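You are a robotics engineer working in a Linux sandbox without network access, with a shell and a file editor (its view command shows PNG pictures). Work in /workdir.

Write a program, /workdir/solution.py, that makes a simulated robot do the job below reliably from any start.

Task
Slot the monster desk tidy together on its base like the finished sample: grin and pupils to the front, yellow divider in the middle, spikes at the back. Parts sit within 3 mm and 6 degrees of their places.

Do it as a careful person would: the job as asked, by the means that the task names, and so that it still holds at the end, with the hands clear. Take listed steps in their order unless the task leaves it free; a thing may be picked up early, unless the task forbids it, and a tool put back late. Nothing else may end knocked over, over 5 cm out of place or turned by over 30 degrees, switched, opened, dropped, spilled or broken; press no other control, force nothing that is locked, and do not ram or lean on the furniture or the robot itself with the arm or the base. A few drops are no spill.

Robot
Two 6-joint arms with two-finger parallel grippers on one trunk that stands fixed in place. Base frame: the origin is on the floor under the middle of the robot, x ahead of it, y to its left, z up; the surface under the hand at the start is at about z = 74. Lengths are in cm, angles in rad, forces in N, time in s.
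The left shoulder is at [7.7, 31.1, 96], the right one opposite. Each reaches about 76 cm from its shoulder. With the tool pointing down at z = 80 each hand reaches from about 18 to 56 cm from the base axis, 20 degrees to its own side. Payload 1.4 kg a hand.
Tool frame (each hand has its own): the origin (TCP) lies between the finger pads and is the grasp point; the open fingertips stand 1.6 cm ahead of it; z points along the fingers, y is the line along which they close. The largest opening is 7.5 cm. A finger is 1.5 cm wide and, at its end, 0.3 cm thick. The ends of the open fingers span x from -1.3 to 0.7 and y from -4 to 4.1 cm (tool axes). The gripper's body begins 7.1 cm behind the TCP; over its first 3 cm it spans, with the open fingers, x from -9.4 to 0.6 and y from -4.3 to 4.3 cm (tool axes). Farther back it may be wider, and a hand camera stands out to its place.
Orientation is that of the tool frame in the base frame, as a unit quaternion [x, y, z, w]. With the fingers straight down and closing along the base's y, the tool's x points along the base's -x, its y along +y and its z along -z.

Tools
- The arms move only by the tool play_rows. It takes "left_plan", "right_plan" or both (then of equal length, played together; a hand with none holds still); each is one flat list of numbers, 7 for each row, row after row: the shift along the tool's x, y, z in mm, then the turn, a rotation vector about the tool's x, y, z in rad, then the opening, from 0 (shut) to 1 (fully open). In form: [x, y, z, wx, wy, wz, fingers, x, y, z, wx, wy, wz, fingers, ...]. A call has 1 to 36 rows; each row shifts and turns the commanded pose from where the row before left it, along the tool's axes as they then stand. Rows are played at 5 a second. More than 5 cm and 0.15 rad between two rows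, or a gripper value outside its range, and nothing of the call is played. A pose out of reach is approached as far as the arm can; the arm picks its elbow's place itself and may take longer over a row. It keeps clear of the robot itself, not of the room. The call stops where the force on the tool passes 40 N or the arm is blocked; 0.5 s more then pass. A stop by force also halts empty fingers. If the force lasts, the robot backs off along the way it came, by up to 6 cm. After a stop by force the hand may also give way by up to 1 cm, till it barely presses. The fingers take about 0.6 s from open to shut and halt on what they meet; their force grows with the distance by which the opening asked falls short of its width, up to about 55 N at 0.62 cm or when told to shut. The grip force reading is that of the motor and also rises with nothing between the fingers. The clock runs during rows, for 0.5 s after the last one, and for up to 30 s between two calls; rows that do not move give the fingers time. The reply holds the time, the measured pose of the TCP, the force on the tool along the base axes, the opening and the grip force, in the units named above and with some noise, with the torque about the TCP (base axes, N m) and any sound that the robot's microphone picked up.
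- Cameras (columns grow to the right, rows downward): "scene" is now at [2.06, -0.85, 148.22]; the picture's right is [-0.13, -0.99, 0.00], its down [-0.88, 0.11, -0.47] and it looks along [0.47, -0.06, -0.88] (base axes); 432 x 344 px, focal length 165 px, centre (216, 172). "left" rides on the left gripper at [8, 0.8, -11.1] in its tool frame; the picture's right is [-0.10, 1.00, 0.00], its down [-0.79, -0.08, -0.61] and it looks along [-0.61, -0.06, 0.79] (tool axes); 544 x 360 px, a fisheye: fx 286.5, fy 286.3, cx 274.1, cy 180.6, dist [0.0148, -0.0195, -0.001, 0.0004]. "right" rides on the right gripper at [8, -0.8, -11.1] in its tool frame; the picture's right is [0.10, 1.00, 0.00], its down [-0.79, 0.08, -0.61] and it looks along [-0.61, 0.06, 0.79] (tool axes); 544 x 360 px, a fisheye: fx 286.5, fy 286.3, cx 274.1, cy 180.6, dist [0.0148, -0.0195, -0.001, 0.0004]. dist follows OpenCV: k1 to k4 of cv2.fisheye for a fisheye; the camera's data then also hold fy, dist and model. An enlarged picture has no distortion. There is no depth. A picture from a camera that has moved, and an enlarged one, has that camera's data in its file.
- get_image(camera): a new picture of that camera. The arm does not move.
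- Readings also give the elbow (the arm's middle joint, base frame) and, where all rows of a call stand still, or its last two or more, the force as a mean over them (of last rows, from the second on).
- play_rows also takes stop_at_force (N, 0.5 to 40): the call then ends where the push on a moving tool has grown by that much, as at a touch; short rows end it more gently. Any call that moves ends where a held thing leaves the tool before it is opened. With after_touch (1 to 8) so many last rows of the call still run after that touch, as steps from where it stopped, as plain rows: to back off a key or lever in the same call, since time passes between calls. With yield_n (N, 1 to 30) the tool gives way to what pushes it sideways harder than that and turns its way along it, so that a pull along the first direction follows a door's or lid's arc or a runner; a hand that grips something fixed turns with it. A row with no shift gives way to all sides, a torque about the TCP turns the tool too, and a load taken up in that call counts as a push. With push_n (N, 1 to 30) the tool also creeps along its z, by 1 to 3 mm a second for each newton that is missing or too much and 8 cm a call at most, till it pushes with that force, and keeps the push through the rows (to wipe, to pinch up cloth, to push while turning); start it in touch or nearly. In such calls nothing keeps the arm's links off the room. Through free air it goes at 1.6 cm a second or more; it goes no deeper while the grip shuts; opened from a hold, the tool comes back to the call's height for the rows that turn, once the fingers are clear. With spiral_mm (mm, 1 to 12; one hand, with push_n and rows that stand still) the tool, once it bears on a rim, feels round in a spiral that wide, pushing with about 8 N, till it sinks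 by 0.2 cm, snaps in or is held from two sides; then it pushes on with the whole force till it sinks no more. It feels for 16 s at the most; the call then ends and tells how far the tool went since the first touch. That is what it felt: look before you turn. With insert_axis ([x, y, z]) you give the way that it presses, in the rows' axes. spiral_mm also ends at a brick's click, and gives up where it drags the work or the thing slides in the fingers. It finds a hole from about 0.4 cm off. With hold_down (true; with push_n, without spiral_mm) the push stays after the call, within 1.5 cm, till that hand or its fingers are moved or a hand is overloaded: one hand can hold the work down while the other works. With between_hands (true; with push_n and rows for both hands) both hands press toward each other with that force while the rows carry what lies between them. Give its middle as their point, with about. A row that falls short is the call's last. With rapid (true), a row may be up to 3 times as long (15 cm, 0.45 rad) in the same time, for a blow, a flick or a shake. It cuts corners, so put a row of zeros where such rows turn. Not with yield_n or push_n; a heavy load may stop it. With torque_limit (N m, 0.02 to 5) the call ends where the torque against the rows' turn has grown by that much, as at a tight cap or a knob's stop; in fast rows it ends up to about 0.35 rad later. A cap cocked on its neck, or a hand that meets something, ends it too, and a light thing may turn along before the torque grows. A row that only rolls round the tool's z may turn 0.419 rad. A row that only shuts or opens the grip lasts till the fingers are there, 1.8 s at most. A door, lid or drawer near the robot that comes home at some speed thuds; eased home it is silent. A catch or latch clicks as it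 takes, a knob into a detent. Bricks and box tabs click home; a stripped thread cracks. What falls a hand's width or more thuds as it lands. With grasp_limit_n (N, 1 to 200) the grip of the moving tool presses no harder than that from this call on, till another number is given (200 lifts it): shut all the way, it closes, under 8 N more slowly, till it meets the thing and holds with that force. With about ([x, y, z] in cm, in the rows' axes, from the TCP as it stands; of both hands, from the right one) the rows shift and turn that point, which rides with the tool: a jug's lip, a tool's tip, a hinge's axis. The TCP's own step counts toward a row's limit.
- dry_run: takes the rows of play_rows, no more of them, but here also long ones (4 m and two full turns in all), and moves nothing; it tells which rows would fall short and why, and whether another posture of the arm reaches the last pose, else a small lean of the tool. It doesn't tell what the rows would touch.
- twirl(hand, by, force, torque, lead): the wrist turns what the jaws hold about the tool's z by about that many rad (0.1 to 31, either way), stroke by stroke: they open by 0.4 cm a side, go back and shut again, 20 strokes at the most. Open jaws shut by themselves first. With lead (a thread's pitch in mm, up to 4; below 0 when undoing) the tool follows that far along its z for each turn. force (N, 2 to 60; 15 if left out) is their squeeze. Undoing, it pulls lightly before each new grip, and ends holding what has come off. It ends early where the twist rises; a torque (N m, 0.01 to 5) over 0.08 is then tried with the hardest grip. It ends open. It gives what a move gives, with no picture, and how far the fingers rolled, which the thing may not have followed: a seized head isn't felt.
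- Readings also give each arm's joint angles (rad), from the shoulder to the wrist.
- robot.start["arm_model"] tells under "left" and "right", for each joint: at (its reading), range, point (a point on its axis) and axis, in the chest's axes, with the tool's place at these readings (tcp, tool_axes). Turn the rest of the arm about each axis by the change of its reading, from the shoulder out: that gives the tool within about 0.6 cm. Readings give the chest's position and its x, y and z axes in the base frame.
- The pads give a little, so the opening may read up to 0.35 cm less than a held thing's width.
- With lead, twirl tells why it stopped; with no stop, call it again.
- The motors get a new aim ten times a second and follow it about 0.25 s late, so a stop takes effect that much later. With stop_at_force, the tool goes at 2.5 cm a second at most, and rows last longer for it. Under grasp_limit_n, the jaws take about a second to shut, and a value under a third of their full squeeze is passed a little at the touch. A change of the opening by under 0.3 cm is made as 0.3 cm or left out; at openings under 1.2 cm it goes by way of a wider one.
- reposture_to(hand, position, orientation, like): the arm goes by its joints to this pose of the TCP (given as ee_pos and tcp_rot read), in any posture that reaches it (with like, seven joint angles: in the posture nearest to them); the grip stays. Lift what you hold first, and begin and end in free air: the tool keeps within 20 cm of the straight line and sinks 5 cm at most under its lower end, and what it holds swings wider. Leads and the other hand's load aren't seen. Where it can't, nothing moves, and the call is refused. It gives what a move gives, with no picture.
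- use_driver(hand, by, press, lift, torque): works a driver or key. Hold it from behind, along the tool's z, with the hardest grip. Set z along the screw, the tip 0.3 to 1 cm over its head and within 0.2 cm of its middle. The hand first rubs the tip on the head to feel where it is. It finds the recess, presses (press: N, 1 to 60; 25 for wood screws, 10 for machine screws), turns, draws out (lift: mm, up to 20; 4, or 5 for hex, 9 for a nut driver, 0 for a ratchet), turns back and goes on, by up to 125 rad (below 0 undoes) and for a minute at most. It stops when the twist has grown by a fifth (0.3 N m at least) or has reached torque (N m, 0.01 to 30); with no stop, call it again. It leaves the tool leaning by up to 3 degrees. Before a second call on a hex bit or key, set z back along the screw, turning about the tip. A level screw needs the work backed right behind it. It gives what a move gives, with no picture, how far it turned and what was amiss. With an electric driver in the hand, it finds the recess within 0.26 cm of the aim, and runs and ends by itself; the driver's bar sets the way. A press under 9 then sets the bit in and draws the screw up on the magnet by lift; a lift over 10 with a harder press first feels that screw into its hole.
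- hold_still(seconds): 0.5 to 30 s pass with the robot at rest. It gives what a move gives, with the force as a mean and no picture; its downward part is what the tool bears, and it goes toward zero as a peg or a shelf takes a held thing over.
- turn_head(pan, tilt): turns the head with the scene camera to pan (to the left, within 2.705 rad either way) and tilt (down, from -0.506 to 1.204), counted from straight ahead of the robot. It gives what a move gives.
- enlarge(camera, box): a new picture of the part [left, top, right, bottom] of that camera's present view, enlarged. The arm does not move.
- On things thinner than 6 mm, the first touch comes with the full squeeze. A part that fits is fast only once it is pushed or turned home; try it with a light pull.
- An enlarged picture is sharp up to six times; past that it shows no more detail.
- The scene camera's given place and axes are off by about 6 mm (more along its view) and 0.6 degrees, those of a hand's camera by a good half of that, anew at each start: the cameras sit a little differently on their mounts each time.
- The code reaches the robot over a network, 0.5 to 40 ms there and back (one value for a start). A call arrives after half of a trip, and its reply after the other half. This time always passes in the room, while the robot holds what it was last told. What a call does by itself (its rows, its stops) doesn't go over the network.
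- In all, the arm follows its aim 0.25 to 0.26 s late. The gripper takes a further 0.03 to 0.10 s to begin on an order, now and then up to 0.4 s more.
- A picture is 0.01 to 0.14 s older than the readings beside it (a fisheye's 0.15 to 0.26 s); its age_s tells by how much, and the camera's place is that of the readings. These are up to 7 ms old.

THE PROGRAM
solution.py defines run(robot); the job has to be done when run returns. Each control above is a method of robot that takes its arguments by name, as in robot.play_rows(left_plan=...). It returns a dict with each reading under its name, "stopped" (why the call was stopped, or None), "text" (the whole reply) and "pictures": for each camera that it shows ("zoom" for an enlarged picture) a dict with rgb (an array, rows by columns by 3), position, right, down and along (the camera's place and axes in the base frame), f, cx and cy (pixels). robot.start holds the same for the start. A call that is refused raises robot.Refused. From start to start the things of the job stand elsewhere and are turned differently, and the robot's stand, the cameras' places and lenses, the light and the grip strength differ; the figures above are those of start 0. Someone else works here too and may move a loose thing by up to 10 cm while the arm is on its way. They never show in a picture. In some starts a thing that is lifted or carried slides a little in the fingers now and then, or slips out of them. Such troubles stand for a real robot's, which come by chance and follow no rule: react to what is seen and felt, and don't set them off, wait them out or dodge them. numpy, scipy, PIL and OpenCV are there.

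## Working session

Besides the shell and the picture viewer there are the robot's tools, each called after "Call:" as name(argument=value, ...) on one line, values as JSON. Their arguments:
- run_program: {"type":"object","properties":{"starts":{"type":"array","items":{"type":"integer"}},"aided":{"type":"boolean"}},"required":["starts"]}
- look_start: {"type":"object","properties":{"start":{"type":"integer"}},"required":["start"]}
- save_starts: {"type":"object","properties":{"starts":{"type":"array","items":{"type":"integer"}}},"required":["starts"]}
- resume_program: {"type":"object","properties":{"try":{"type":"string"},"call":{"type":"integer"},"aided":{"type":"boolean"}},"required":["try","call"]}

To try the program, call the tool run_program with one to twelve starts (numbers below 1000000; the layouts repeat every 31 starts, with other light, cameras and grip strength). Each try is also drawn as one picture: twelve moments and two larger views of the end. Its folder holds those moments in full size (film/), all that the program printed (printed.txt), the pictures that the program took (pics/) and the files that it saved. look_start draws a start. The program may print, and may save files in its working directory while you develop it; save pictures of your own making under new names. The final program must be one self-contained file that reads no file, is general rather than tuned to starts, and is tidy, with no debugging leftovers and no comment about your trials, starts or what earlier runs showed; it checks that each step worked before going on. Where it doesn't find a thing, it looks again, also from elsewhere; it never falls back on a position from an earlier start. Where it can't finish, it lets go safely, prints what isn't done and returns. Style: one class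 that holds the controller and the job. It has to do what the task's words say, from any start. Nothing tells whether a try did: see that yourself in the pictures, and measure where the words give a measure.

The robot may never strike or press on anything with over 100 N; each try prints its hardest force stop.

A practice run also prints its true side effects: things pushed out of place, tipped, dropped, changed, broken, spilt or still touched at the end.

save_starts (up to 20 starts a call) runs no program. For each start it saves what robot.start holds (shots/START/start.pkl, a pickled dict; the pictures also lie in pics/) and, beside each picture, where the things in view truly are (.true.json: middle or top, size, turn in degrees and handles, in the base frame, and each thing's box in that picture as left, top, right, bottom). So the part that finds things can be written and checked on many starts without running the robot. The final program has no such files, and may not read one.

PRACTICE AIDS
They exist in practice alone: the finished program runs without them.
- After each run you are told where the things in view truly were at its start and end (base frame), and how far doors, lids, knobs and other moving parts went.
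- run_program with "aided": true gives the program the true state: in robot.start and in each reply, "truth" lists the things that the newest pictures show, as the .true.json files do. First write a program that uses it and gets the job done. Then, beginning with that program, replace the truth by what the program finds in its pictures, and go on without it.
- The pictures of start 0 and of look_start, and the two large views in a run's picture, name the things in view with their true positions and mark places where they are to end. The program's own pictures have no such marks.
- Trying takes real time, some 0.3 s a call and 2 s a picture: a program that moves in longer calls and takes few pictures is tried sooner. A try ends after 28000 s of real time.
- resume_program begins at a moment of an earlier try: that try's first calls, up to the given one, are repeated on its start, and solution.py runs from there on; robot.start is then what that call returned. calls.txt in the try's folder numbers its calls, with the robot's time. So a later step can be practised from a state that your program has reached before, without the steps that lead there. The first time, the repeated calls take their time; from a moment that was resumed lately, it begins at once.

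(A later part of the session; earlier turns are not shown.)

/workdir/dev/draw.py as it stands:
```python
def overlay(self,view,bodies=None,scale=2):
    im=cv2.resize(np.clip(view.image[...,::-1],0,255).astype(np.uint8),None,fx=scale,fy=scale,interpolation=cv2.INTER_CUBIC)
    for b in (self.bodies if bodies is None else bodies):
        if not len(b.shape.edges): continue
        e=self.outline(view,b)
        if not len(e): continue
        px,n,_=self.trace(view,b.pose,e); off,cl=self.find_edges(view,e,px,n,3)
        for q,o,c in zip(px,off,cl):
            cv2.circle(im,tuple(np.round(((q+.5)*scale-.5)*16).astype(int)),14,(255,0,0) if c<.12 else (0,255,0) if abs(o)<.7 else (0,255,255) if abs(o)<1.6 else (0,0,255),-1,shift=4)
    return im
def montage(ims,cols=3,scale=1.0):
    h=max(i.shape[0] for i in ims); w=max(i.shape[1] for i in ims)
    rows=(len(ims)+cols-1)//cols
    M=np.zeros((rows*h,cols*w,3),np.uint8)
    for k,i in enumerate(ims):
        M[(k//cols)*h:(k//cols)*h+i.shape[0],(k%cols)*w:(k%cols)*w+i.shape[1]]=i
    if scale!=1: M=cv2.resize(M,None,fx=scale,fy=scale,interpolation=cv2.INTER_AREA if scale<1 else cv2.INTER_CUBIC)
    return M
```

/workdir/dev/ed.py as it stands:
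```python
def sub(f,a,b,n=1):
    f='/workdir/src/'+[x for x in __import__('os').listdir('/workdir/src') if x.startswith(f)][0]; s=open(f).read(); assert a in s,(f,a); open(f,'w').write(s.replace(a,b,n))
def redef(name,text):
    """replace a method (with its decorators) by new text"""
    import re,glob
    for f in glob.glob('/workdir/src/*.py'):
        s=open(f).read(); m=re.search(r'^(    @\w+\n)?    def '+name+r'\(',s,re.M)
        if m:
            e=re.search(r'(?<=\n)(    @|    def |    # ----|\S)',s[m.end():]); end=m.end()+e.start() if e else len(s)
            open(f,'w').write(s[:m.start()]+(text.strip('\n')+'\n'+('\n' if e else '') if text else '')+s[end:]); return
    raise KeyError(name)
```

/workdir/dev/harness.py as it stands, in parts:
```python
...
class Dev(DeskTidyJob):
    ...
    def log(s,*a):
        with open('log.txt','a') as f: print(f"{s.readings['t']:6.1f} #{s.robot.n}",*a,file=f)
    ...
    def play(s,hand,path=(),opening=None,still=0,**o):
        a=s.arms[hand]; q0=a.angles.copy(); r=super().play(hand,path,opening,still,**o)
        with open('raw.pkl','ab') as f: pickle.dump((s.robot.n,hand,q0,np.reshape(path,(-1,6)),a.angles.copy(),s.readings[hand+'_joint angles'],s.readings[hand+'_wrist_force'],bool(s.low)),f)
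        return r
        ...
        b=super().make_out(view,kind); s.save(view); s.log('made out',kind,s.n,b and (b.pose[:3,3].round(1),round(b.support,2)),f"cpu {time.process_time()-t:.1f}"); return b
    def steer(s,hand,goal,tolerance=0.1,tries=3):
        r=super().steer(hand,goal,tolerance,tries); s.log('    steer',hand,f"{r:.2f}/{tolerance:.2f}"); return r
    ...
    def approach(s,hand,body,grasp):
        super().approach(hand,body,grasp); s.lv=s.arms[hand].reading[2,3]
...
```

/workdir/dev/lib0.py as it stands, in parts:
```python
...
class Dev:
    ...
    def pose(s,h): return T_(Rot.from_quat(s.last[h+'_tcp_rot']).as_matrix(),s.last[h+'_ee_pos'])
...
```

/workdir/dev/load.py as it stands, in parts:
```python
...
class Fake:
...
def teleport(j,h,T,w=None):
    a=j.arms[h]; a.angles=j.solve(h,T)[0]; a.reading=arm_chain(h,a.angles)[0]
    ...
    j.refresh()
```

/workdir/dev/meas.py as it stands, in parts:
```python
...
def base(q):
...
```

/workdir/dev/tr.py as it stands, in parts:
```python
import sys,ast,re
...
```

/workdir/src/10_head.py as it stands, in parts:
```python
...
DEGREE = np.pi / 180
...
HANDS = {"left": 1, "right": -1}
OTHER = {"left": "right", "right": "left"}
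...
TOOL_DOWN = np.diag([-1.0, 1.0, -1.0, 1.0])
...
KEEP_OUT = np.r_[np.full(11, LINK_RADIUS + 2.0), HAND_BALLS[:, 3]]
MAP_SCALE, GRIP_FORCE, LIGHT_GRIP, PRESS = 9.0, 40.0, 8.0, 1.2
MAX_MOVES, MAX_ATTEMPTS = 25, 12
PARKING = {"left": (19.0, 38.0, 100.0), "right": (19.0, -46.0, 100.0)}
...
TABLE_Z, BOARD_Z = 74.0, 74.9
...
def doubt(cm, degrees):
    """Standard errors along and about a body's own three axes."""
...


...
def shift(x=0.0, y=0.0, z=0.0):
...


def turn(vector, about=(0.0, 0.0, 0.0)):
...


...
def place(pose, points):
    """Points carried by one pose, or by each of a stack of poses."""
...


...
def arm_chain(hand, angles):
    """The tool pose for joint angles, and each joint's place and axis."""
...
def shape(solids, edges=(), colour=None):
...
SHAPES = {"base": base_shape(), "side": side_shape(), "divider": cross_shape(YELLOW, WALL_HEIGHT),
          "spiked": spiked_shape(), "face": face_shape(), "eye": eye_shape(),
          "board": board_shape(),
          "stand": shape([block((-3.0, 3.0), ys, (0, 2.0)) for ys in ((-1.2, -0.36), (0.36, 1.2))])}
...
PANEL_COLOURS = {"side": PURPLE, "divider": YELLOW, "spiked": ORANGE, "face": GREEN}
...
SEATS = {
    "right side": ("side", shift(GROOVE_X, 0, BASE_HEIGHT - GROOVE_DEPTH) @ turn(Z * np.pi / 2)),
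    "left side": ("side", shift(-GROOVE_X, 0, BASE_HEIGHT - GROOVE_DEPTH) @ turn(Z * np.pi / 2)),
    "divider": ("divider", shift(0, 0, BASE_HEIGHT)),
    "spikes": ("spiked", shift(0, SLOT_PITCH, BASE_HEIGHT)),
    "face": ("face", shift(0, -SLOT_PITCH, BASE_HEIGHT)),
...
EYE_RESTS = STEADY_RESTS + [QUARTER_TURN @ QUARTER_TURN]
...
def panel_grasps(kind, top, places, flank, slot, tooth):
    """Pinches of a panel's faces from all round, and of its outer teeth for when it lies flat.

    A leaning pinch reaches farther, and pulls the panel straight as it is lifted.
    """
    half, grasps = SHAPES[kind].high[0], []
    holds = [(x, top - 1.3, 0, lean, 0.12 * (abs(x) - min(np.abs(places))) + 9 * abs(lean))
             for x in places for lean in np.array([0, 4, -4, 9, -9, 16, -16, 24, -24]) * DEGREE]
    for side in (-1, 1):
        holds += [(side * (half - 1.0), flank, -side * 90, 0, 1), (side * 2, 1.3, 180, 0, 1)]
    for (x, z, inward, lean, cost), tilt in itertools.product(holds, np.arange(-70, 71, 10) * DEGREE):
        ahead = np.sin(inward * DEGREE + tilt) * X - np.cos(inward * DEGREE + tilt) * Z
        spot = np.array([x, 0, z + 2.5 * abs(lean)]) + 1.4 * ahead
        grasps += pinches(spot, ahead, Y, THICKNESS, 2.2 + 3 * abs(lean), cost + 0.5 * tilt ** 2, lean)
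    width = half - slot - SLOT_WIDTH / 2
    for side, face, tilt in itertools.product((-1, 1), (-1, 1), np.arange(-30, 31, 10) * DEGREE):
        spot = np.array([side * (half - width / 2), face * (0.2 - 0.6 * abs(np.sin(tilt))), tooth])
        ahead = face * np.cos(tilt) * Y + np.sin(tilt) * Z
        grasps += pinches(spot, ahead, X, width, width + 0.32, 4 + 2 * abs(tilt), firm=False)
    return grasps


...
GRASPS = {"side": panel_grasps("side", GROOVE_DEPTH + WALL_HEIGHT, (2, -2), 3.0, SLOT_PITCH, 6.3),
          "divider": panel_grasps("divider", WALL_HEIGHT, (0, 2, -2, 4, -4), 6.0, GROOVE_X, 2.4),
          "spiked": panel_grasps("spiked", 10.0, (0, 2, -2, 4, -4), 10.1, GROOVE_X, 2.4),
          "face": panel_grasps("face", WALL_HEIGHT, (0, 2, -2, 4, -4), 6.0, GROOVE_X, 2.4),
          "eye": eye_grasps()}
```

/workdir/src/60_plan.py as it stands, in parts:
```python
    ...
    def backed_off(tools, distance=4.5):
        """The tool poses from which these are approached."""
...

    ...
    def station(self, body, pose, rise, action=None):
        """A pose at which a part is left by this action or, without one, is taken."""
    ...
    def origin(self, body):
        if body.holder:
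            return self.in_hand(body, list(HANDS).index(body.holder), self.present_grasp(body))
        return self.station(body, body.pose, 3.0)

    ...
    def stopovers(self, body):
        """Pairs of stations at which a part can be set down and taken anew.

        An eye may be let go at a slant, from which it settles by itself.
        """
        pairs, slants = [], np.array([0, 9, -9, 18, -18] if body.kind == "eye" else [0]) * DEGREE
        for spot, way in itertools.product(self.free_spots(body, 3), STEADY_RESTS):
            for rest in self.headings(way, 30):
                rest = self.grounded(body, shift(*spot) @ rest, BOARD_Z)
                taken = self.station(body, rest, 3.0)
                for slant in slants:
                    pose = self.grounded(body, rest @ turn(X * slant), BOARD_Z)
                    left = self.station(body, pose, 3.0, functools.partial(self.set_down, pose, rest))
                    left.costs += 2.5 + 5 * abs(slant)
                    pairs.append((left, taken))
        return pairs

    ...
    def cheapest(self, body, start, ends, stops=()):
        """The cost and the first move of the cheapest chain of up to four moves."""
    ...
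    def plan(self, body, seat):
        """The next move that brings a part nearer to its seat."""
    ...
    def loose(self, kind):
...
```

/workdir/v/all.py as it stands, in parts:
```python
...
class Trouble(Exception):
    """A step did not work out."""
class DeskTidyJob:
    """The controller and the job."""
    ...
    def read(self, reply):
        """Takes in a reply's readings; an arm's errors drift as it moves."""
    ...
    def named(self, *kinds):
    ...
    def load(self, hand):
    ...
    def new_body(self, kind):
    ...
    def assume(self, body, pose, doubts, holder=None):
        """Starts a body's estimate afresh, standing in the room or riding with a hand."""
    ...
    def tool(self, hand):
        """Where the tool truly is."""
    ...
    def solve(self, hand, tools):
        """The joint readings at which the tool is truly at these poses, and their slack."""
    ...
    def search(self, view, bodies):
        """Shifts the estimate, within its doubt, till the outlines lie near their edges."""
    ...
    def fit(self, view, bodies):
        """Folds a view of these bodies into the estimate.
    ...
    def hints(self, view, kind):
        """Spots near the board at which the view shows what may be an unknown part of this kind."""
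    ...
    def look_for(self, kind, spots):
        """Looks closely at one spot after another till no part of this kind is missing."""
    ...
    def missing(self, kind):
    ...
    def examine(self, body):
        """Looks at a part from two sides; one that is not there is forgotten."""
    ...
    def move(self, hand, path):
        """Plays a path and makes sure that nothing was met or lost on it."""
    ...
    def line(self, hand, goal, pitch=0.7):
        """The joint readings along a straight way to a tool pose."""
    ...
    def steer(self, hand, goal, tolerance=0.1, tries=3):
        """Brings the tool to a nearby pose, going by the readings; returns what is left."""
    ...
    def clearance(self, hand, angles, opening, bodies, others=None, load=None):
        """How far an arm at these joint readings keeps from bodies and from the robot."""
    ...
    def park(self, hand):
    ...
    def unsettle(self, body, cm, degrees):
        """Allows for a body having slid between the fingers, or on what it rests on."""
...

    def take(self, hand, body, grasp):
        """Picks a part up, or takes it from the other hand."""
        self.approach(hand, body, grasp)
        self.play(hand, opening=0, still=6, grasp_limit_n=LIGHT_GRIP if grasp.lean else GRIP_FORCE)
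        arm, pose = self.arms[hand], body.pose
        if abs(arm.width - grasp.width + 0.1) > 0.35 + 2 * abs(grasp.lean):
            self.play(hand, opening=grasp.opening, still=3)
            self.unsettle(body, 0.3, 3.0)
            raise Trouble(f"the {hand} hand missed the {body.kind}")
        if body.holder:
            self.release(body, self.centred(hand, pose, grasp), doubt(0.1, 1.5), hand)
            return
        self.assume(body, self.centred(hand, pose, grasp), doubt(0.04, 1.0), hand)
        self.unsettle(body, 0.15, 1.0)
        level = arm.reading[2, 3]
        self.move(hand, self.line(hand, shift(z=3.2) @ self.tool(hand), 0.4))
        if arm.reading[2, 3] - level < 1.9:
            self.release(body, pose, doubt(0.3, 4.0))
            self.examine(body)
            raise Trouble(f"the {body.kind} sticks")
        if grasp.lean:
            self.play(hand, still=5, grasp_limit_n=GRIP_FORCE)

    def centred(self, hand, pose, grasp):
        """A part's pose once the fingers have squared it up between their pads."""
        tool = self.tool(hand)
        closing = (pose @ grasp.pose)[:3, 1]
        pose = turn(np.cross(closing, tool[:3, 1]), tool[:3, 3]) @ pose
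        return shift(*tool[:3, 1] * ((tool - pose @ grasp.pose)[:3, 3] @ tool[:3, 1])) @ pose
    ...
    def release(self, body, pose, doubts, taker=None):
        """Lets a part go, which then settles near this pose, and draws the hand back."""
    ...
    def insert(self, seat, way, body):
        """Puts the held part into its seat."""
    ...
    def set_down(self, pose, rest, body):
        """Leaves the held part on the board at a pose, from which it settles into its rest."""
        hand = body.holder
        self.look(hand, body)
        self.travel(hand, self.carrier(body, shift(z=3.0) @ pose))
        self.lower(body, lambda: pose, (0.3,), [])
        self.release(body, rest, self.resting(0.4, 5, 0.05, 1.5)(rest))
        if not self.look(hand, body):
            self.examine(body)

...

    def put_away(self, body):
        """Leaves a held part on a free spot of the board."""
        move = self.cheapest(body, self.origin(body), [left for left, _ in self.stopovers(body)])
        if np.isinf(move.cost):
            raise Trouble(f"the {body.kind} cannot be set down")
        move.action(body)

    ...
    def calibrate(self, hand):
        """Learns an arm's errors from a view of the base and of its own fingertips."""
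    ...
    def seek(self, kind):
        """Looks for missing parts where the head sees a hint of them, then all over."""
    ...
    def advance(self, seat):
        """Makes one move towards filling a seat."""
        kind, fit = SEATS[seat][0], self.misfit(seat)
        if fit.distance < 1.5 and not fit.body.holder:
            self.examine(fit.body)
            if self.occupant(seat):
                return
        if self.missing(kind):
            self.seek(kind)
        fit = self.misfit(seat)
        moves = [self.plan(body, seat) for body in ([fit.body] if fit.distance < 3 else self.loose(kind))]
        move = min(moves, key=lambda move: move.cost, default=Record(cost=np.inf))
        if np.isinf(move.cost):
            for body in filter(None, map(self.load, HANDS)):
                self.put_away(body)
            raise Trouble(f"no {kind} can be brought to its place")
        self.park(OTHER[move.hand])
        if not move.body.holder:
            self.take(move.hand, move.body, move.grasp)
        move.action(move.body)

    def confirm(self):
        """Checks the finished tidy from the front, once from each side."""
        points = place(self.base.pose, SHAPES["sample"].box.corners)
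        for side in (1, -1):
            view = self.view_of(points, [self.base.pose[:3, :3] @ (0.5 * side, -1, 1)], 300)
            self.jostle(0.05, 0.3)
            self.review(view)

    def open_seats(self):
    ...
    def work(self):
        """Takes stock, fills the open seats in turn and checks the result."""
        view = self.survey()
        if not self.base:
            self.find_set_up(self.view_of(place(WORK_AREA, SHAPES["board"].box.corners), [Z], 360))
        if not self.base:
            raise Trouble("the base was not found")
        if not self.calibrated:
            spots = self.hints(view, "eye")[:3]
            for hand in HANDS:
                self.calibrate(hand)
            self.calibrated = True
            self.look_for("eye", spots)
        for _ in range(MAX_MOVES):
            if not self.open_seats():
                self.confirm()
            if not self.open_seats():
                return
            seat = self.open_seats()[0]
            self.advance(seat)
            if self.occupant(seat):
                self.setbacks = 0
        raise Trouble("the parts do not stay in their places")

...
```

```bash
cd /workdir && python3 dev/tr.py 029_start15 0 1200 "eye|base" | cut -c1-170 | head -30; sed -n 4,12p runs/029_start15/log.txt | cut -c1-170; awk '$1>110 && $1<186' runs/029_start15/log.txt | grep -E "off|LOW" | cut -c1-120 | head -60
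```

```text
0.0 wooden eye (52.5, -50.7, 75.5) y-4.0 t0 | wooden eye (52.0, -42.5, 76.4) y149.0 t0
21.8 base (55.5, -8.0, 75.6) y-90.0 t0
54.7 wooden eye (50.5, -34.1, 76.4) y-138.0 t0
54.7 wooden eye (52.5, -50.7, 75.5) y-4.0 t0
169.8 base (55.6, -8.0, 75.6) y-90.0 t0
171.1 base (55.8, -7.9, 75.6) y-90.0 t0
173.3 base (55.8, -8.0, 75.6) y-90.0 t0
183.3 base (56.0, -7.9, 75.6) y-90.0 t0
184.5 base (56.5, -7.8, 75.6) y-91.0 t0
262.4 base (56.6, -7.8, 75.6) y-91.0 t0
264.8 base (56.7, -7.9, 75.6) y-91.0 t0
281.6 base (56.9, -8.0, 75.6) y-91.0 t0
282.9 base (57.0, -8.1, 75.6) y-90.0 t0
473.9 base (57.1, -8.1, 75.6) y-90.0 t0
519.7 base (57.1, -8.0, 75.6) y-90.0 t0
652.2 base (57.2, -8.0, 75.6) y-90.0 t0
875.8 wooden eye (50.5, -34.0, 76.4) y-138.0 t0
  47.3 #19     look 4 right cam 2.7mm 0.54d sam:585/0.96 fac:19/1.00  
  47.3 #19 made out eye 5 (array([ 52.4, -43.1,  74.9]), np.float64(0.91)) cpu 1.3
  54.7 #21     look 6 right cam 0.8mm 0.42d sam:254/0.77 fac:52/0.56 eye*:64/0.03 d[ 0.   0.1  0.  -0.1  0.  -0.1] LOST
  54.7 #21 EXAMINED eye [ 52.4 -43.1  76.4] z [-0.   -0.01  1.  ] y [0.52 0.85 0.01] FORGOTTEN
  58.8 #23     look 7 right cam 1.5mm 0.35d sam:483/0.91  
  58.8 #23 made out eye 8 (array([ 52.8, -51.3,  74. ]), np.float64(1.0)) cpu 0.8
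  67.3 #25     look 9 right cam 1.7mm 0.24d sam:74/0.65 eye*:75/1.00 d[-0.7  1.4 -0.4  0.4 -0.5 -1. ] 
  67.3 #25 EXAMINED eye [ 52.9 -51.4  75.4] z [0.01 0.01 1.  ] y [ 0.08  1.   -0.01] 
  74.5 #27     look 10 right cam 2.6mm 0.51d sam:736/0.88 fac:151/0.91 bas:35/1.00  
 117.5 #47   off [-1.6  2.3 27.4 -0.2  0.8 -0.3] F [-3.3, -0.2, -0.7] w 0.53
 119.0 #50   off [ 0.1  1.  19.   0.3 -0.3 -0.2] F [-1.4, -1.5, 0.0] w 0.53
 120.9 #53   off [-0.9  0.8 14.7  0.2 -0.2 -0.5] F [-0.5, 0.3, 0.4] w 0.53
 122.8 #56   off [ 0.2  0.1 10.1 -0.2  0.  -0.3] F [0.2, 0.0, 1.7] w 0.53
 124.7 #59   off [-1.4 -0.1  7.8 -0.3  0.4 -0.3] F [-1.0, -0.8, 0.3] w 0.53
 126.6 #62   off [-2.7 -0.8  7.5 -0.5  0.5 -0.4] F [0.5, -0.3, 0.6] w 0.53
 128.6 #65   off [-2.9 -0.2  7.6 -0.1  0.6  0. ] F [-1.0, -0.9, 1.7] w 0.53
 130.7 #68   off [-3.3 -0.4  7.4 -0.2  0.7 -0. ] F [0.0, 0.2, 1.9] w 0.53
 132.8 #70   off [-2.7  0.   6.4 -0.1  0.5 -0. ] F [-1.6, -1.0, 1.7] w 0.53
 132.8 #70 LOWERED 6.4mm
 137.6 #76   off [ 0.3 -2.3 19.2 -0.2  0.3  0.2] F [0.2, 0.1, 0.0] w 0.53
 139.5 #79   off [-0.4 -2.4 18.2 -0.2  0.4  0.2] F [0.3, 1.0, 0.5] w 0.53
 141.5 #82   off [ 0.7 -1.6 12.1 -0.1 -0.1  0. ] F [-0.4, -0.1, 0.3] w 0.53
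 143.3 #85   off [-0.5  0.9 12.1 -0.1 -0.1 -0.3] F [-0.4, 0.4, 0.0] w 0.53
 145.2 #88   off [-1.3  0.9 11.9 -0.1  0.2 -0.1] F [-0.1, -0.2, -0.3] w 0.53
 147.0 #91   off [-0.4  1.2 11.1  0.1  0.  -0.2] F [0.6, 0.6, -0.6] w 0.53
 148.8 #94   off [-0.2  1.3 10.5  0.1  0.1 -0.3] F [0.2, -0.4, -0.1] w 0.53
 150.6 #97   off [-1.2  1.1  8.   0.1  0.1 -0.3] F [-0.5, -0.6, 0.1] w 0.53
 152.4 #99   off [-2.1  0.6  6.   0.1  0.3 -0. ] F [-1.0, -0.8, 0.7] w 0.53
 153.6 #101   off [-2.2  1.2  5.4  0.1  0.6 -0.1] F [-0.9, -0.4, 4.0] w 0.53
 154.9 #103   off [-2.1  1.3  5.5  0.2  0.4 -0.1] F [-2.1, -0.6, 1.4] w 0.53
 156.2 #105   off [-2.   1.   5.4  0.1  0.5 -0.1] F [-1.0, -0.7, 4.1] w 0.53
 156.2 #105 LOWERED 5.4mm
 160.3 #111   off [-0.2 -3.6 22.6 -0.6  0.   0.2] F [-1.2, -0.2, -0.4] w 0.53
 162.3 #114   off [-0.5 -2.9 17.7 -0.5  0.3  0. ] F [-0.2, -0.1, 0.6] w 0.53
 164.1 #117   off [ 0.2 -0.5 10.9  0.1  0.2 -0. ] F [-1.6, -0.3, -1.2] w 0.53
 165.9 #120   off [ 0.7 -0.1  6.2  0.2 -0.2 -0.1] F [-2.1, -1.0, 0.8] w 0.53
 167.3 #122   off [-1.2  0.2  5.1 -0.3  0.1 -0.1] F [-0.4, 0.0, 0.0] w 0.53
 168.6 #124   off [-1.4 -0.4  5.2 -0.   0.3  0.2] F [-4.0, -1.4, 1.4] w 0.53
 169.8 #126   off [-1.7  0.7  4.9 -0.1  0.5  0.1] F [-2.9, -1.0, 2.3] w 0.53
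 171.1 #128   off [-2.   0.6  4.8  0.   0.9  0. ] F [-3.1, -0.9, 5.0] w 0.53
 171.1 #128 LOWERED 4.8mm
 175.2 #134   off [-2.4 -1.9 22.7 -0.5  0.9  0. ] F [0.0, 0.1, 0.2] w 0.53
 176.6 #137   off [-0.5 -1.3 16.7 -0.3  0.3 -0. ] F [-0.7, 0.0, 0.6] w 0.53
 178.0 #140   off [ 1.7 -0.1 10.7  0.1 -0.5 -0. ] F [-2.4, -0.5, 0.0] w 0.53
 179.4 #143   off [ 0.6 -0.4 10.5  0.  -0.3 -0. ] F [-0.7, -1.1, -0.2] w 0.53
 180.9 #145   off [-0.8 -0.1  5.7 -0.1  0.4 -0. ] F [-1.6, -0.1, 0.4] w 0.53
 182.1 #147   off [-0.8  1.1  4.4 -0.1  0.3 -0.1] F [-0.4, 1.0, 0.0] w 0.53
 183.3 #149   off [-1.6  0.8  4.6 -0.1  0.3 -0.2] F [-1.5, 0.3, 3.6] w 0.53
 184.5 #151   off [-0.4  0.2  2.7 -0.2  0.9  0.2] F [-0.2, 0.9, 0.0] w 0.53
 185.7 #153   off [-0.5  0.4  0.4 -0.1 -0.   0.2] F [-3.7, -0.7, 3.9] w 0.53
 185.7 #153 LOWERED 0.4mm
```

```bash
cd /workdir && cat > dev/att.py <<'EOF'
import glob,re,sys,collections
cnt=collections.defaultdict(collections.Counter)
for f in sorted(sum([glob.glob(f'/workdir/runs/{p}*/log.txt') for p in sys.argv[1:]],[])):
    kind=None; tries=[]; offs=[]
    for l in open(f):
        if 'ADVANCE' in l: kind=l.split()[-1]; tries=[]; offs=[]
        if '  off' in l: offs.append([float(x) for x in re.search(r'\[(.*?)\]',l).group(1).split()])
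        if 'LOWERED' in l and offs:
            h=float(l.split()[-1][:-2]); c=[o for o in offs if o[2]<h+1.5] or offs[-1:]; c=c[0]; offs=[]
            tries.append(f"{h:.0f}({c[0]:+.1f},{c[1]:+.1f})")
            if h<2.5 or len(tries)==5:
                cnt[kind][len(tries)]+=1
                if len(tries)>2: print(f.split('/')[3],kind,*tries)
                tries=[]
for k,v in cnt.items(): print(k,sorted(v.items()))
EOF
python3 dev/att.py 023 029; ls shots | tr '\n' ' '
```

```text
023_start36 divider 39(+0.1,-0.9) 38(-0.1,-0.9) 21(-1.5,+1.4) -1(-0.9,+0.4)
023_start40 face 41(-1.2,+0.6) 42(+1.9,-0.4) 1(-0.4,-0.6)
023_start42 spikes 42(-0.3,-0.6) 39(-0.6,+0.1) 0(-1.3,-0.6)
023_start51 side 4(-0.6,-0.5) 4(-1.1,+0.1) -0(-0.6,+0.2)
029_start15 side 6(-1.4,-0.1) 5(-2.1,+0.6) 5(+0.7,-0.1) 0(-0.5,+0.4)
029_start15 side 5(-0.0,-0.7) 4(+1.2,+0.5) -0(+0.3,+0.7)
side [(1, 30), (2, 3), (3, 2), (4, 1)]
divider [(1, 11), (2, 2), (4, 1)]
spikes [(1, 9), (2, 1), (3, 1)]
face [(1, 8), (2, 1), (3, 1)]
eye [(1, 18), (2, 1)]
0 1 10 11 12 13 14 15 16 17 18 19 2 20 21 22 23 24 25 26 27 28 29 3 30 4 5 6 7 8 9 
```

```bash
cd /workdir && cat > dev/synth.py <<'EOF'
exec(open('/workdir/dev/load.py').read())
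import json
def things(n):
    T={}
    for f in glob.glob(f'/workdir/shots/{n}/pics/*.true.json'):
        for t in json.load(open(f))['things']: T[(t['name'],tuple(t['centre']))]=t
    return list(T.values())
def world(n,off=(0,0),flip=0):
    j=DeskTidyJob(Fake(n,None)); T=things(n)
    d=[t for t in T if t['name']=='divider panel'][0]['centre']; B=np.array([d[0]-10+off[0],d[1]-17.5+off[1],BOARD_Z])
    def add(kind,P):
        b=j.new_body(kind); j.assume(b,P,doubt(.1,1)); j.bodies.append(b); return b
    R=turn(-Z*np.pi/2)
    for k,p in (('side',(-6,17.5)),('side',(-6,32)),('divider',(10,17.5)),('spiked',(6.5,33)),('face',(-4.5,-17.5))):
        P=shift(*B+(*p,0))@R; add(k,P); add('stand',P)
    add('sample',shift(*B+(7.8,-32.5,0))@R); j.base=add('base',shift(*B)@R); j.board=add('board',shift(*B-X)@R); add('room',j.board.pose)
    for t in T:
        if t['name']=='wooden eye':
            rest=np.eye(4) if t['tilt']<20 else (EYE_RESTS[3] if t['tilt']>160 else EYE_RESTS[1+flip])
            e=add('eye',np.eye(4)); P=turn(Z*t['yaw']*DEGREE)@rest; P=shift(*(np.array(t['centre'])+(*off,0)-place(P,e.shape.middle)))@P; j.assume(e,P,doubt(.1,1))
    for h in HANDS: teleport(j,h,shift(*PARKING[h])@TOOL_DOWN)
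    return j,B
def seat_it(j,b,seat): j.assume(b,j.base.pose@SEATS[seat][1],doubt(.1,1))
def desc(m): return 'INF' if np.isinf(m.cost) else f"{m.cost:.1f}{m.hand[0]}{'' if m.action.func.__name__=='insert' else '*'}{'/%d'%round(m.grasp.lean/DEGREE) if m.grasp.lean else ''}"
EOF
cat > dev/t33.py <<'EOF'
exec(open('/workdir/dev/synth.py').read())
from multiprocessing import Pool
def one(a):
    n,off=a
    j,B=world(n,off); out=[]
    eyes=[(e.pose[:3,3]-B)[:2].round(0).tolist() for e in j.named('eye')]
    for seat,(kind,_) in SEATS.items():
        L=j.loose(kind)
        if not L: out.append('-'); continue
        ms=[j.plan(b,seat) for b in L]; k=int(np.argmin([m.cost for m in ms])); out.append(desc(ms[k])); seat_it(j,L[k],seat)
    return f"{n} B{B[:2]} {' '.join(out)} eyes {eyes}"
off=tuple(map(float,sys.argv[1:3]))
for r in Pool(os.cpu_count()).imap(one,[(n,off) for n in range(31)]): print(r)
EOF
nproc; time python3 dev/t33.py 0.4 0
```

```text
2
0 B[45.9 -3. ] 0.1l 0.0l 0.4l 1.4l/4 0.0r 0.0r 2.5r* eyes [[-14.0, -36.0], [1.0, -15.0]]
1 B[45.9 -3. ] 0.1l 0.0l 0.4l 1.4l/4 0.0r 0.7r 3.3r* eyes [[-10.0, -36.0], [10.0, -16.0]]
2 B[45.9 -3. ] 0.1l 0.0l 0.4l 1.4l/4 0.0r 0.0r 2.8r* eyes [[4.0, -13.0], [-12.0, -10.0]]
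3 B[50.9  2. ] 0.1l 0.0l 4.8l/9 2.9l/9 0.2r 0.4r 3.9r eyes [[-16.0, -25.0], [-9.0, -30.0]]
4 B[50.9 12. ] 0.0l 0.0l 2.7l/16 1.5l/4 0.3l 0.9l 7.2r* eyes [[-12.0, -47.0], [0.0, -17.0]]
5 B[45.9 -8. ] 0.1r 0.1l 0.5l 1.1l 0.0r 0.0r 0.2r eyes [[-16.0, -36.0], [-14.0, -18.0]]
6 B[50.9  2. ] 0.1l 0.0l 4.8l/9 2.9l/9 0.2r 0.3l 0.2r eyes [[-14.0, -20.0], [-10.0, -39.0]]
7 B[40.9 12. ] 0.0l 0.0l 0.0l 0.0l 0.0l 0.0l 5.7r* eyes [[-14.0, -6.0], [-17.0, -41.0]]
8 B[45.9  2. ] 0.1l 0.0l 0.4l 0.3l 0.1r 0.2r 0.0r eyes [[-6.0, -41.0], [4.0, -18.0]]
9 B[45.9 -3. ] 0.1l 0.0l 0.4l 1.4l/4 0.0r 0.0r 0.0r eyes [[-12.0, -31.0], [-6.0, -39.0]]
10 B[50.9 -3. ] 0.2r 0.1l 3.4l/9 5.5l*/9 0.1r 0.4r INF eyes [[11.0, -6.0], [-2.0, -41.0]]
11 B[45.9 -8. ] 0.1r 0.1l 0.5l 1.1l 0.0r 0.0r 0.0r eyes [[-14.0, -18.0], [-12.0, -13.0]]
12 B[45.9 -8. ] 0.1r 0.1l 0.5l 1.1l 0.0r 0.6r 5.7r* eyes [[-16.0, -32.0], [-22.0, -12.0]]
13 B[50.9 12. ] 0.0l 0.0l 2.7l/16 1.5l/4 0.3l 2.7r* 2.5r* eyes [[-7.0, -36.0], [-13.0, -36.0]]
14 B[50.9 -3. ] 0.2r 0.1l 3.4l/9 5.5l*/9 0.1r 0.6l 0.7r eyes [[-17.0, -19.0], [-12.0, -40.0]]
15 B[55.9 -8. ] 0.4r 0.2l INF 10.5l*/16 0.2r 0.6r 3.3r* eyes [[-3.0, -43.0], [-4.0, -34.0]]
16 B[50.9 -8. ] 0.1r 0.1l 3.1l/9 5.3l*/4 0.1r 0.1r 0.0r eyes [[-11.0, -7.0], [-9.0, -43.0]]
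17 B[50.9  7. ] 0.1l 0.0l 3.5l/16 1.9l/4 0.3r 1.8l 10.1r* eyes [[7.0, -14.0], [-6.0, -42.0]]
18 B[45.9 -3. ] 0.1l 0.0l 0.4l 1.4l/4 0.0r 0.2r 5.7r* eyes [[-21.0, -43.0], [-12.0, -10.0]]
19 B[45.9  2. ] 0.1l 0.0l 0.4l 0.3l 0.1r 0.2r 0.7r eyes [[-11.0, -26.0], [-16.0, -23.0]]
20 B[50.9 -3. ] 0.2r 0.1l 3.4l/9 5.5l*/9 0.1r 2.7r* 3.2r* eyes [[-14.0, -22.0], [7.0, -20.0]]
21 B[50.9  7. ] 0.1l 0.0l 3.5l/16 1.9l/4 0.3r 0.8r 1.6r eyes [[12.0, -11.0], [-13.0, -40.0]]
22 B[55.9 -3. ] 0.4r 0.1l 13.5l*/24 10.1l*/24 0.4r 0.8r 0.4r eyes [[-17.0, 2.0], [-10.0, -11.0]]
23 B[45.9  2. ] 0.1l 0.0l 0.4l 0.3l 0.1r 0.0l 0.0r eyes [[-15.0, -1.0], [-5.0, -37.0]]
24 B[45.9  7. ] 0.0l 0.0l 0.6l 0.2l 0.1r 0.0l 0.6l eyes [[3.0, -15.0], [-11.0, -12.0]]
25 B[45.9 -3. ] 0.1l 0.0l 0.4l 1.4l/4 0.0r 0.2r 0.5r eyes [[8.0, -16.0], [-11.0, -6.0]]
26 B[45.9  7. ] 0.0l 0.0l 0.6l 0.2l 0.1r 0.3r 0.9r eyes [[-8.0, -35.0], [-3.0, -33.0]]
27 B[40.9  7. ] 0.0l 0.0l 0.0l 0.1l 0.1l 0.0l 0.3l eyes [[-8.0, -12.0], [-8.0, -20.0]]
28 B[50.9  2. ] 0.1l 0.0l 4.8l/9 2.9l/9 0.2r 1.2r INF eyes [[3.0, -20.0], [7.0, -11.0]]
29 B[45.9 -8. ] 0.1r 0.1l 0.5l 1.1l 0.0r 0.0r 0.0r eyes [[-14.0, 0.0], [-13.0, -29.0]]
30 B[45.9  7. ] 0.0l 0.0l 0.6l 0.2l 0.1r 0.3r 0.2r eyes [[6.0, -18.0], [-12.0, -33.0]]
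real	1m23.811s
user	2m35.219s
sys	0m1.317s
```

```bash
cd /workdir && python3 - <<'EOF'
import sys; sys.path.insert(0,'/workdir/dev')
from ed import *
sub('10','''             for x in places for lean in np.array([0, 4, -4, 9, -9, 16, -16, 24, -24]) * DEGREE]''','''             for x in places for lean in np.r_[0, LEANS, -LEANS]]''')
sub('10','MAX_MOVES,','LEANS = np.array([4, 9, 16, 24, 32, 40]) * DEGREE\nMAX_MOVES,')
sub('70','''        level = arm.reading[2, 3]
        self.move(hand, self.line(hand, shift(z=3.2) @ self.tool(hand), 0.4))
        if arm.reading[2, 3] - level < 1.9:
            self.release(body, pose, doubt(0.3, 4.0))
            self.examine(body)
            raise Trouble(f"the {body.kind} sticks")
''','''        goal = shift(z=LIFT) @ self.tool(hand)
        if self.steer(hand, goal, 0.6, 3) > 1.5:
            self.release(body, pose, doubt(0.3, 4.0))
            self.examine(body)
            raise Trouble(f"the {body.kind} sticks")
''')
sub('10','LIGHT_GRIP, PRESS = 9.0, 40.0, 8.0, 1.2','LIGHT_GRIP, PRESS, LIFT = 9.0, 40.0, 8.0, 1.2, 3.6')
sub('60','self.station(body, body.pose, 3.0)','self.station(body, body.pose, LIFT)')
sub('60','self.station(body, rest, 3.0)','self.station(body, rest, LIFT)')
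sub('60','self.station(body, pose, 3.0,','self.station(body, pose, LIFT,')
sub('70','shift(z=3.0) @ pose','shift(z=LIFT) @ pose')
EOF
cat > dev/t34.py <<'EOF'
exec(open('/workdir/dev/synth.py').read())
for n in (15,22):
  for off in (0,.6,1.2,1.8):
    j,B=world(n,(off,0)); out=[]
    for seat,(kind,_) in list(SEATS.items())[:5]:
        L=j.loose(kind); ms=[j.plan(b,seat) for b in L]; k=int(np.argmin([m.cost for m in ms])); out.append(desc(ms[k])); seat_it(j,L[k],seat)
    print(n,B,*out)
EOF
python3 dev/t34.py; python3 - <<'EOF'
import pickle,numpy as np
np.set_printoptions(precision=2,suppress=True,linewidth=200)
exec(open('/workdir/dev/load.py').read())
f=open('/workdir/runs/029_start15/raw.pkl','rb')
while True:
    try: n,h,q0,p,q1,ja,F,low=pickle.load(f)
    except EOFError: break
    if 398<n<412 or 440<n<446:
        a,b=arm_chain(h,q0)[0][:3,3],arm_chain(h,q1)[0][:3,3]
        print(n,h,a,'cmd',arm_chain(h,p[-1])[0][:3,3]-a if len(p) else '','got',b-a,F)
EOF
```

```text
15 [55.5 -8.  74.9] 0.3r 0.2l 7.9r/40 10.1l*/16 0.2r
15 [56.1 -8.  74.9] 0.4r 0.2l 8.5r/40 10.8l*/16 0.2r
15 [56.7 -8.  74.9] 0.4r 0.2l 15.9r*/40 11.7l*/24 0.4r
15 [57.3 -8.  74.9] 0.4r 0.2l 19.4l*/32 11.9l*/24 0.4r
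22 [55.5 -3.  74.9] 0.4r 0.1l 12.5l*/24 8.3l*/16 0.4r
22 [56.1 -3.  74.9] 0.6r 0.1l 14.6l*/32 10.6l*/16 0.4r
22 [56.7 -3.  74.9] 0.9r 0.1l 16.8l*/32 11.5l*/24 0.4r
22 [57.3 -3.  74.9] 0.9r 0.2l 19.5l*/32 12.3l*/24 0.4r
399 right [57.25 -7.98 84.18] cmd [-38.59 -37.56  15.94] got [-38.38 -37.8   15.84] [0.6, -0.8, -0.4]
400 left [ 41.92 -10.87  89.36] cmd  got [ 0.01 -0.04  0.07] [-0.1, 0.8, 0.6]
402 left [ 41.93 -10.91  89.43] cmd [18.95 36.02 -0.22] got [18.78 36.05 -0.65] [0.9, 1.0, 0.7]
403 left [60.71 25.14 88.78] cmd [ 0.17 -0.03  0.43] got [ 0.18 -0.04  0.35] [0.8, -0.3, -1.1]
405 left [60.89 25.1  89.13] cmd [ 0.31  0.18 -1.51] got [ 0.45  0.17 -0.63] [-2.2, -0.1, -0.3]
406 left [61.34 25.27 88.5 ] cmd [-0.14  0.01 -0.88] got [-0.11 -0.04 -1.  ] [-2.7, 0.3, 0.0]
408 left [61.23 25.23 87.5 ] cmd [ 0.74  0.06 -2.81] got [ 0.63  0.05 -2.64] [0.3, -0.7, 0.1]
409 left [61.86 25.28 84.86] cmd [ 0.11  0.01 -0.17] got [ 0.15  0.03 -0.28] [0.6, 0.5, 1.2]
410 left [62.01 25.31 84.58] cmd [-0.04 -0.02  0.11] got [-0.01 -0.04  0.  ] [-0.4, 0.0, -0.1]
411 left [62.   25.27 84.58] cmd  got [-0.95 -0.01 -0.33] [0.1, 0.8, 0.8]
442 left [61.28 25.31 87.45] cmd [ 0.8   0.   -2.69] got [ 0.81  0.04 -2.63] [0.3, 0.0, 0.2]
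443 left [62.09 25.35 84.82] cmd  got [-1.31 -0.12 -0.41] [-0.5, 0.1, 4.7]
444 left [60.78 25.23 84.41] cmd [0.01 0.   3.2 ] got [-0.13  0.31  1.01] [-0.2, -0.2, -1.4]
445 left [60.65 25.54 85.42] cmd  got [0.71 0.01 0.71] [0.9, 0.1, 0.1]
```

```bash
cd /workdir && python3 - <<'EOF'
import sys; sys.path.insert(0,'/workdir/dev')
from ed import *
redef('take','''
    def take(self, hand, body, grasp):
        """Picks a part up, or takes it from the other hand.

        A leaning pinch pulls the soft arm aside and cocks the panel in its stand. It is kept
        light, and the hand is brought back before it lifts.
        """
        self.approach(hand, body, grasp)
        pose, tool = body.pose, self.tool(hand)
        self.play(hand, opening=0, still=6, grasp_limit_n=LIGHT_GRIP if grasp.lean else GRIP_FORCE)
        if abs(self.arms[hand].width - grasp.width + 0.1) > 0.35 + 2 * abs(grasp.lean):
            self.play(hand, opening=grasp.opening, still=3)
            self.unsettle(body, 0.3, 3.0)
            raise Trouble(f"the {hand} hand missed the {body.kind}")
        if body.holder:
            self.release(body, self.centred(hand, pose, grasp), doubt(0.1, 1.5), hand)
            return
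        if grasp.lean:
            self.steer(hand, tool, 0.35, 2)
        self.assume(body, self.centred(hand, pose, grasp), doubt(0.04, 1.0), hand)
        self.unsettle(body, 0.15, 1.0)
        if self.steer(hand, shift(z=LIFT) @ tool, 0.6, 3) > 1.5:
            self.release(body, pose, doubt(0.3, 4.0))
            self.examine(body)
            raise Trouble(f"the {body.kind} sticks")
        if grasp.lean:
            self.play(hand, still=5, grasp_limit_n=GRIP_FORCE)
''')
sub('70','''    def confirm(self):''','''    def shut_in(self, eye):
        """Whether an eye will be hard to fetch once the panels are in their seats."""
        bodies = self.bodies
        self.bodies = [body for body in bodies if body.kind not in PANEL_COLOURS] + [
            Record(kind=kind, shape=SHAPES[kind], pose=self.base.pose @ pose, holder=None)
            for kind, pose in SEATS.values() if kind != "eye"]
        cost, self.bodies = self.plan(eye, "left eye").cost, bodies
        return cost > 12

    def fetch_eyes(self):
        """Brings eyes out from behind the base while that can still be done."""
        for eye in self.loose("eye"):
            if eye.pose[0, 3] > self.base.pose[0, 3] and self.shut_in(eye):
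                with contextlib.suppress(NoWay):
                    self.put_away(eye)

    def confirm(self):''')
redef('put_away','''
    def carry_out(self, moves):
        """Makes the cheapest of these moves; tells whether there was a possible one."""
        move = min(moves, key=lambda move: move.cost, default=Record(cost=np.inf))
        if np.isinf(move.cost):
            return False
        self.park(OTHER[move.hand])
        if not move.body.holder:
            self.take(move.hand, move.body, move.grasp)
        move.action(move.body)
        return True

    def put_away(self, body):
        """Leaves a part on a free spot of the board, if that can be done."""
        ends = [left for left, _ in self.stopovers(body)]
        self.carry_out([self.cheapest(body, self.origin(body), ends)])
''')
sub('70','''                with contextlib.suppress(NoWay):
                    self.put_away(eye)
''','''                self.put_away(eye)
''')
sub('70','''        moves = [self.plan(body, seat) for body in ([fit.body] if fit.distance < 3 else self.loose(kind))]
        move = min(moves, key=lambda move: move.cost, default=Record(cost=np.inf))
        if np.isinf(move.cost):
            for body in filter(None, map(self.load, HANDS)):
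                self.put_away(body)
            raise Trouble(f"no {kind} can be brought to its place")
        self.park(OTHER[move.hand])
        if not move.body.holder:
            self.take(move.hand, move.body, move.grasp)
        move.action(move.body)
''','''        bodies = [fit.body] if fit.distance < 3 else self.loose(kind)
        if not self.carry_out([self.plan(body, seat) for body in bodies]):
            for body in filter(None, map(self.load, HANDS)):
                self.put_away(body)
            raise Trouble(f"no {kind} can be brought to its place")
''')
sub('70','''        if not self.calibrated:
            spots = self.hints(view, "eye")[:3]
            for hand in HANDS:
                self.calibrate(hand)
            self.calibrated = True
            self.look_for("eye", spots)
''','''        spots = self.hints(view, "eye")[:3]
        if not self.calibrated:
            for hand in HANDS:
                self.calibrate(hand)
            self.calibrated = True
        self.look_for("eye", spots)
        if self.missing("eye"):
            self.seek("eye")
''')
sub('70','''            seat = self.open_seats()[0]
''','''            seat = self.open_seats()[0]
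            if SEATS[seat][0] != "eye" and not any(map(self.load, HANDS)):
                self.fetch_eyes()
''')
sub('60','left.costs += 2.5 + 5 * abs(slant)','left.costs += 3.0 - 0.5 * rest[2, 2] + 5 * abs(slant)')
s=open('/workdir/dev/harness.py').read()
s=s.replace("    def steer(","    def put_away(s,body):\n        s.log('PUT AWAY',body.kind); super().put_away(body); s.log('put at',body.pose[:3,3],body.pose[:3,2])\n    def steer(")
open('/workdir/dev/harness.py','w').write(s)
EOF
cat > dev/t35.py <<'EOF'
exec(open('/workdir/dev/synth.py').read())
for n in range(31):
    j,B=world(n,(.4,0))
    for e in j.named('eye'):
        if e.pose[0,3]>B[0]:
            t=time.process_time(); s=j.shut_in(e); out=[]
            if s:
                for seat,(kind,_) in list(SEATS.items())[:5]:
                    m=j.cheapest(e,j.origin(e),[l for l,_ in j.stopovers(e)]); out.append(desc(m)+str(m.action.args[1][:3,3].round(0)) if np.isfinite(m.cost) else 'INF')
                    seat_it(j,j.loose(kind)[0],seat)
            print(n,(e.pose[:3,3]-B).round(0),s,*out,f"{time.process_time()-t:.1f}")
EOF
python3 dev/t35.py
```

```text
0 [  1. -15.   0.] False 3.7
1 [ 10. -16.   0.] False 3.7
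2 [  4. -13.   0.] False 4.1
4 [  0. -17.   0.] False 0.1
8 [  4. -18.   0.] False 0.0
10 [11. -6.  0.] True 3.6r*[ 40. -36.  75.] INF INF INF INF 15.0
17 [  7. -14.   0.] False 0.2
20 [  7. -20.   0.] False 3.3
21 [ 12. -11.   0.] False 0.1
24 [  3. -15.   0.] False 0.1
25 [  8. -16.   0.] False 0.2
28 [  3. -20.   0.] False 0.2
28 [  7. -11.   0.] True INF INF INF INF INF 15.7
30 [  6. -18.   0.] False 0.0
```

```bash
cd /workdir && cat > dev/t36.py <<'EOF'
exec(open('/workdir/dev/synth.py').read())
for n in (28,10):
    j,B=world(n,(.4,0))
    e=max(j.named('eye'),key=lambda e:e.pose[0,3]); print(e.pose)
    st=j.origin(e); G=GRASPS['eye']
    for side,hand in enumerate(HANDS):
        for i in np.flatnonzero(np.isfinite(st.costs[side])):
            ang=j.solve(hand,np.array([j.backed_off(st.tools[i],b) for b in (0,4.5)]))[0]
            cl={o.kind:round(float(j.clearance(hand,ang,G[i].opening,[o],[]).min()),1) for o in j.bodies}
            print(hand,st.tools[i][:3,2],G[i].width,round(st.costs[side,i],1),{k:v for k,v in cl.items() if v<.5})
EOF
python3 dev/t36.py | head -60
```

```text
[[-0.26 -0.97  0.   58.2 ]
 [ 0.97 -0.26  0.   -8.9 ]
 [ 0.    0.    1.   74.91]
 [ 0.    0.    0.    1.  ]]
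left [ 0.21 -0.77 -0.61] 1.58 1.1 {'base': -2.0, 'board': -0.6, 'room': 0.3}
right [ 0.77  0.21 -0.61] 3.36 0.6 {'stand': -0.7, 'face': -1.4, 'board': -0.3}
right [ 0.77  0.21 -0.61] 3.36 0.7 {'stand': -1.1, 'face': -1.9, 'board': -0.7, 'room': 0.2}
right [ 0.68  0.18 -0.71] 3.36 0.4 {'stand': -0.3, 'face': -1.2}
right [ 0.68  0.18 -0.71] 3.36 0.5 {'stand': -0.7, 'face': -1.3, 'board': 0.3}
right [ 0.59  0.16 -0.79] 3.36 0.2 {'face': -1.2}
right [ 0.59  0.16 -0.79] 3.36 0.2 {'face': -1.6, 'board': 0.3}
right [ 0.48  0.13 -0.87] 3.36 0.0 {'face': -1.4}
right [ 0.48  0.13 -0.87] 3.36 0.0 {'face': -1.6, 'board': 0.3}
right [ 0.37  0.1  -0.92] 3.36 0.2 {'face': -1.9}
right [ 0.37  0.1  -0.92] 3.36 0.3 {'face': -2.4, 'board': 0.4}
[[-0.64 -0.77  0.   61.6 ]
 [ 0.77 -0.64  0.   -9.5 ]
 [ 0.    0.    1.   74.91]
 [ 0.    0.    0.    1.  ]]
left [ 0.51 -0.61 -0.61] 1.58 1.1 {'base': -2.0, 'board': -0.6, 'room': 0.3}
right [ 0.61  0.51 -0.61] 3.36 0.6 {'stand': -0.6, 'face': -1.5, 'board': -0.3}
right [ 0.61  0.51 -0.61] 3.36 0.7 {'stand': -0.2, 'face': -1.1, 'board': -0.7, 'room': 0.2}
right [ 0.54  0.45 -0.71] 3.36 0.4 {'stand': -0.3, 'face': -1.0}
right [ 0.54  0.45 -0.71] 3.36 0.5 {'stand': -0.1, 'face': -0.7, 'board': 0.3}
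right [ 0.47  0.39 -0.79] 3.36 0.2 {'face': -0.4}
right [ 0.47  0.39 -0.79] 3.36 0.2 {'face': -0.1, 'board': 0.3}
right [ 0.38  0.32 -0.87] 3.36 0.2 {}
right [ 0.38  0.32 -0.87] 3.36 0.3 {'board': 0.3}
```

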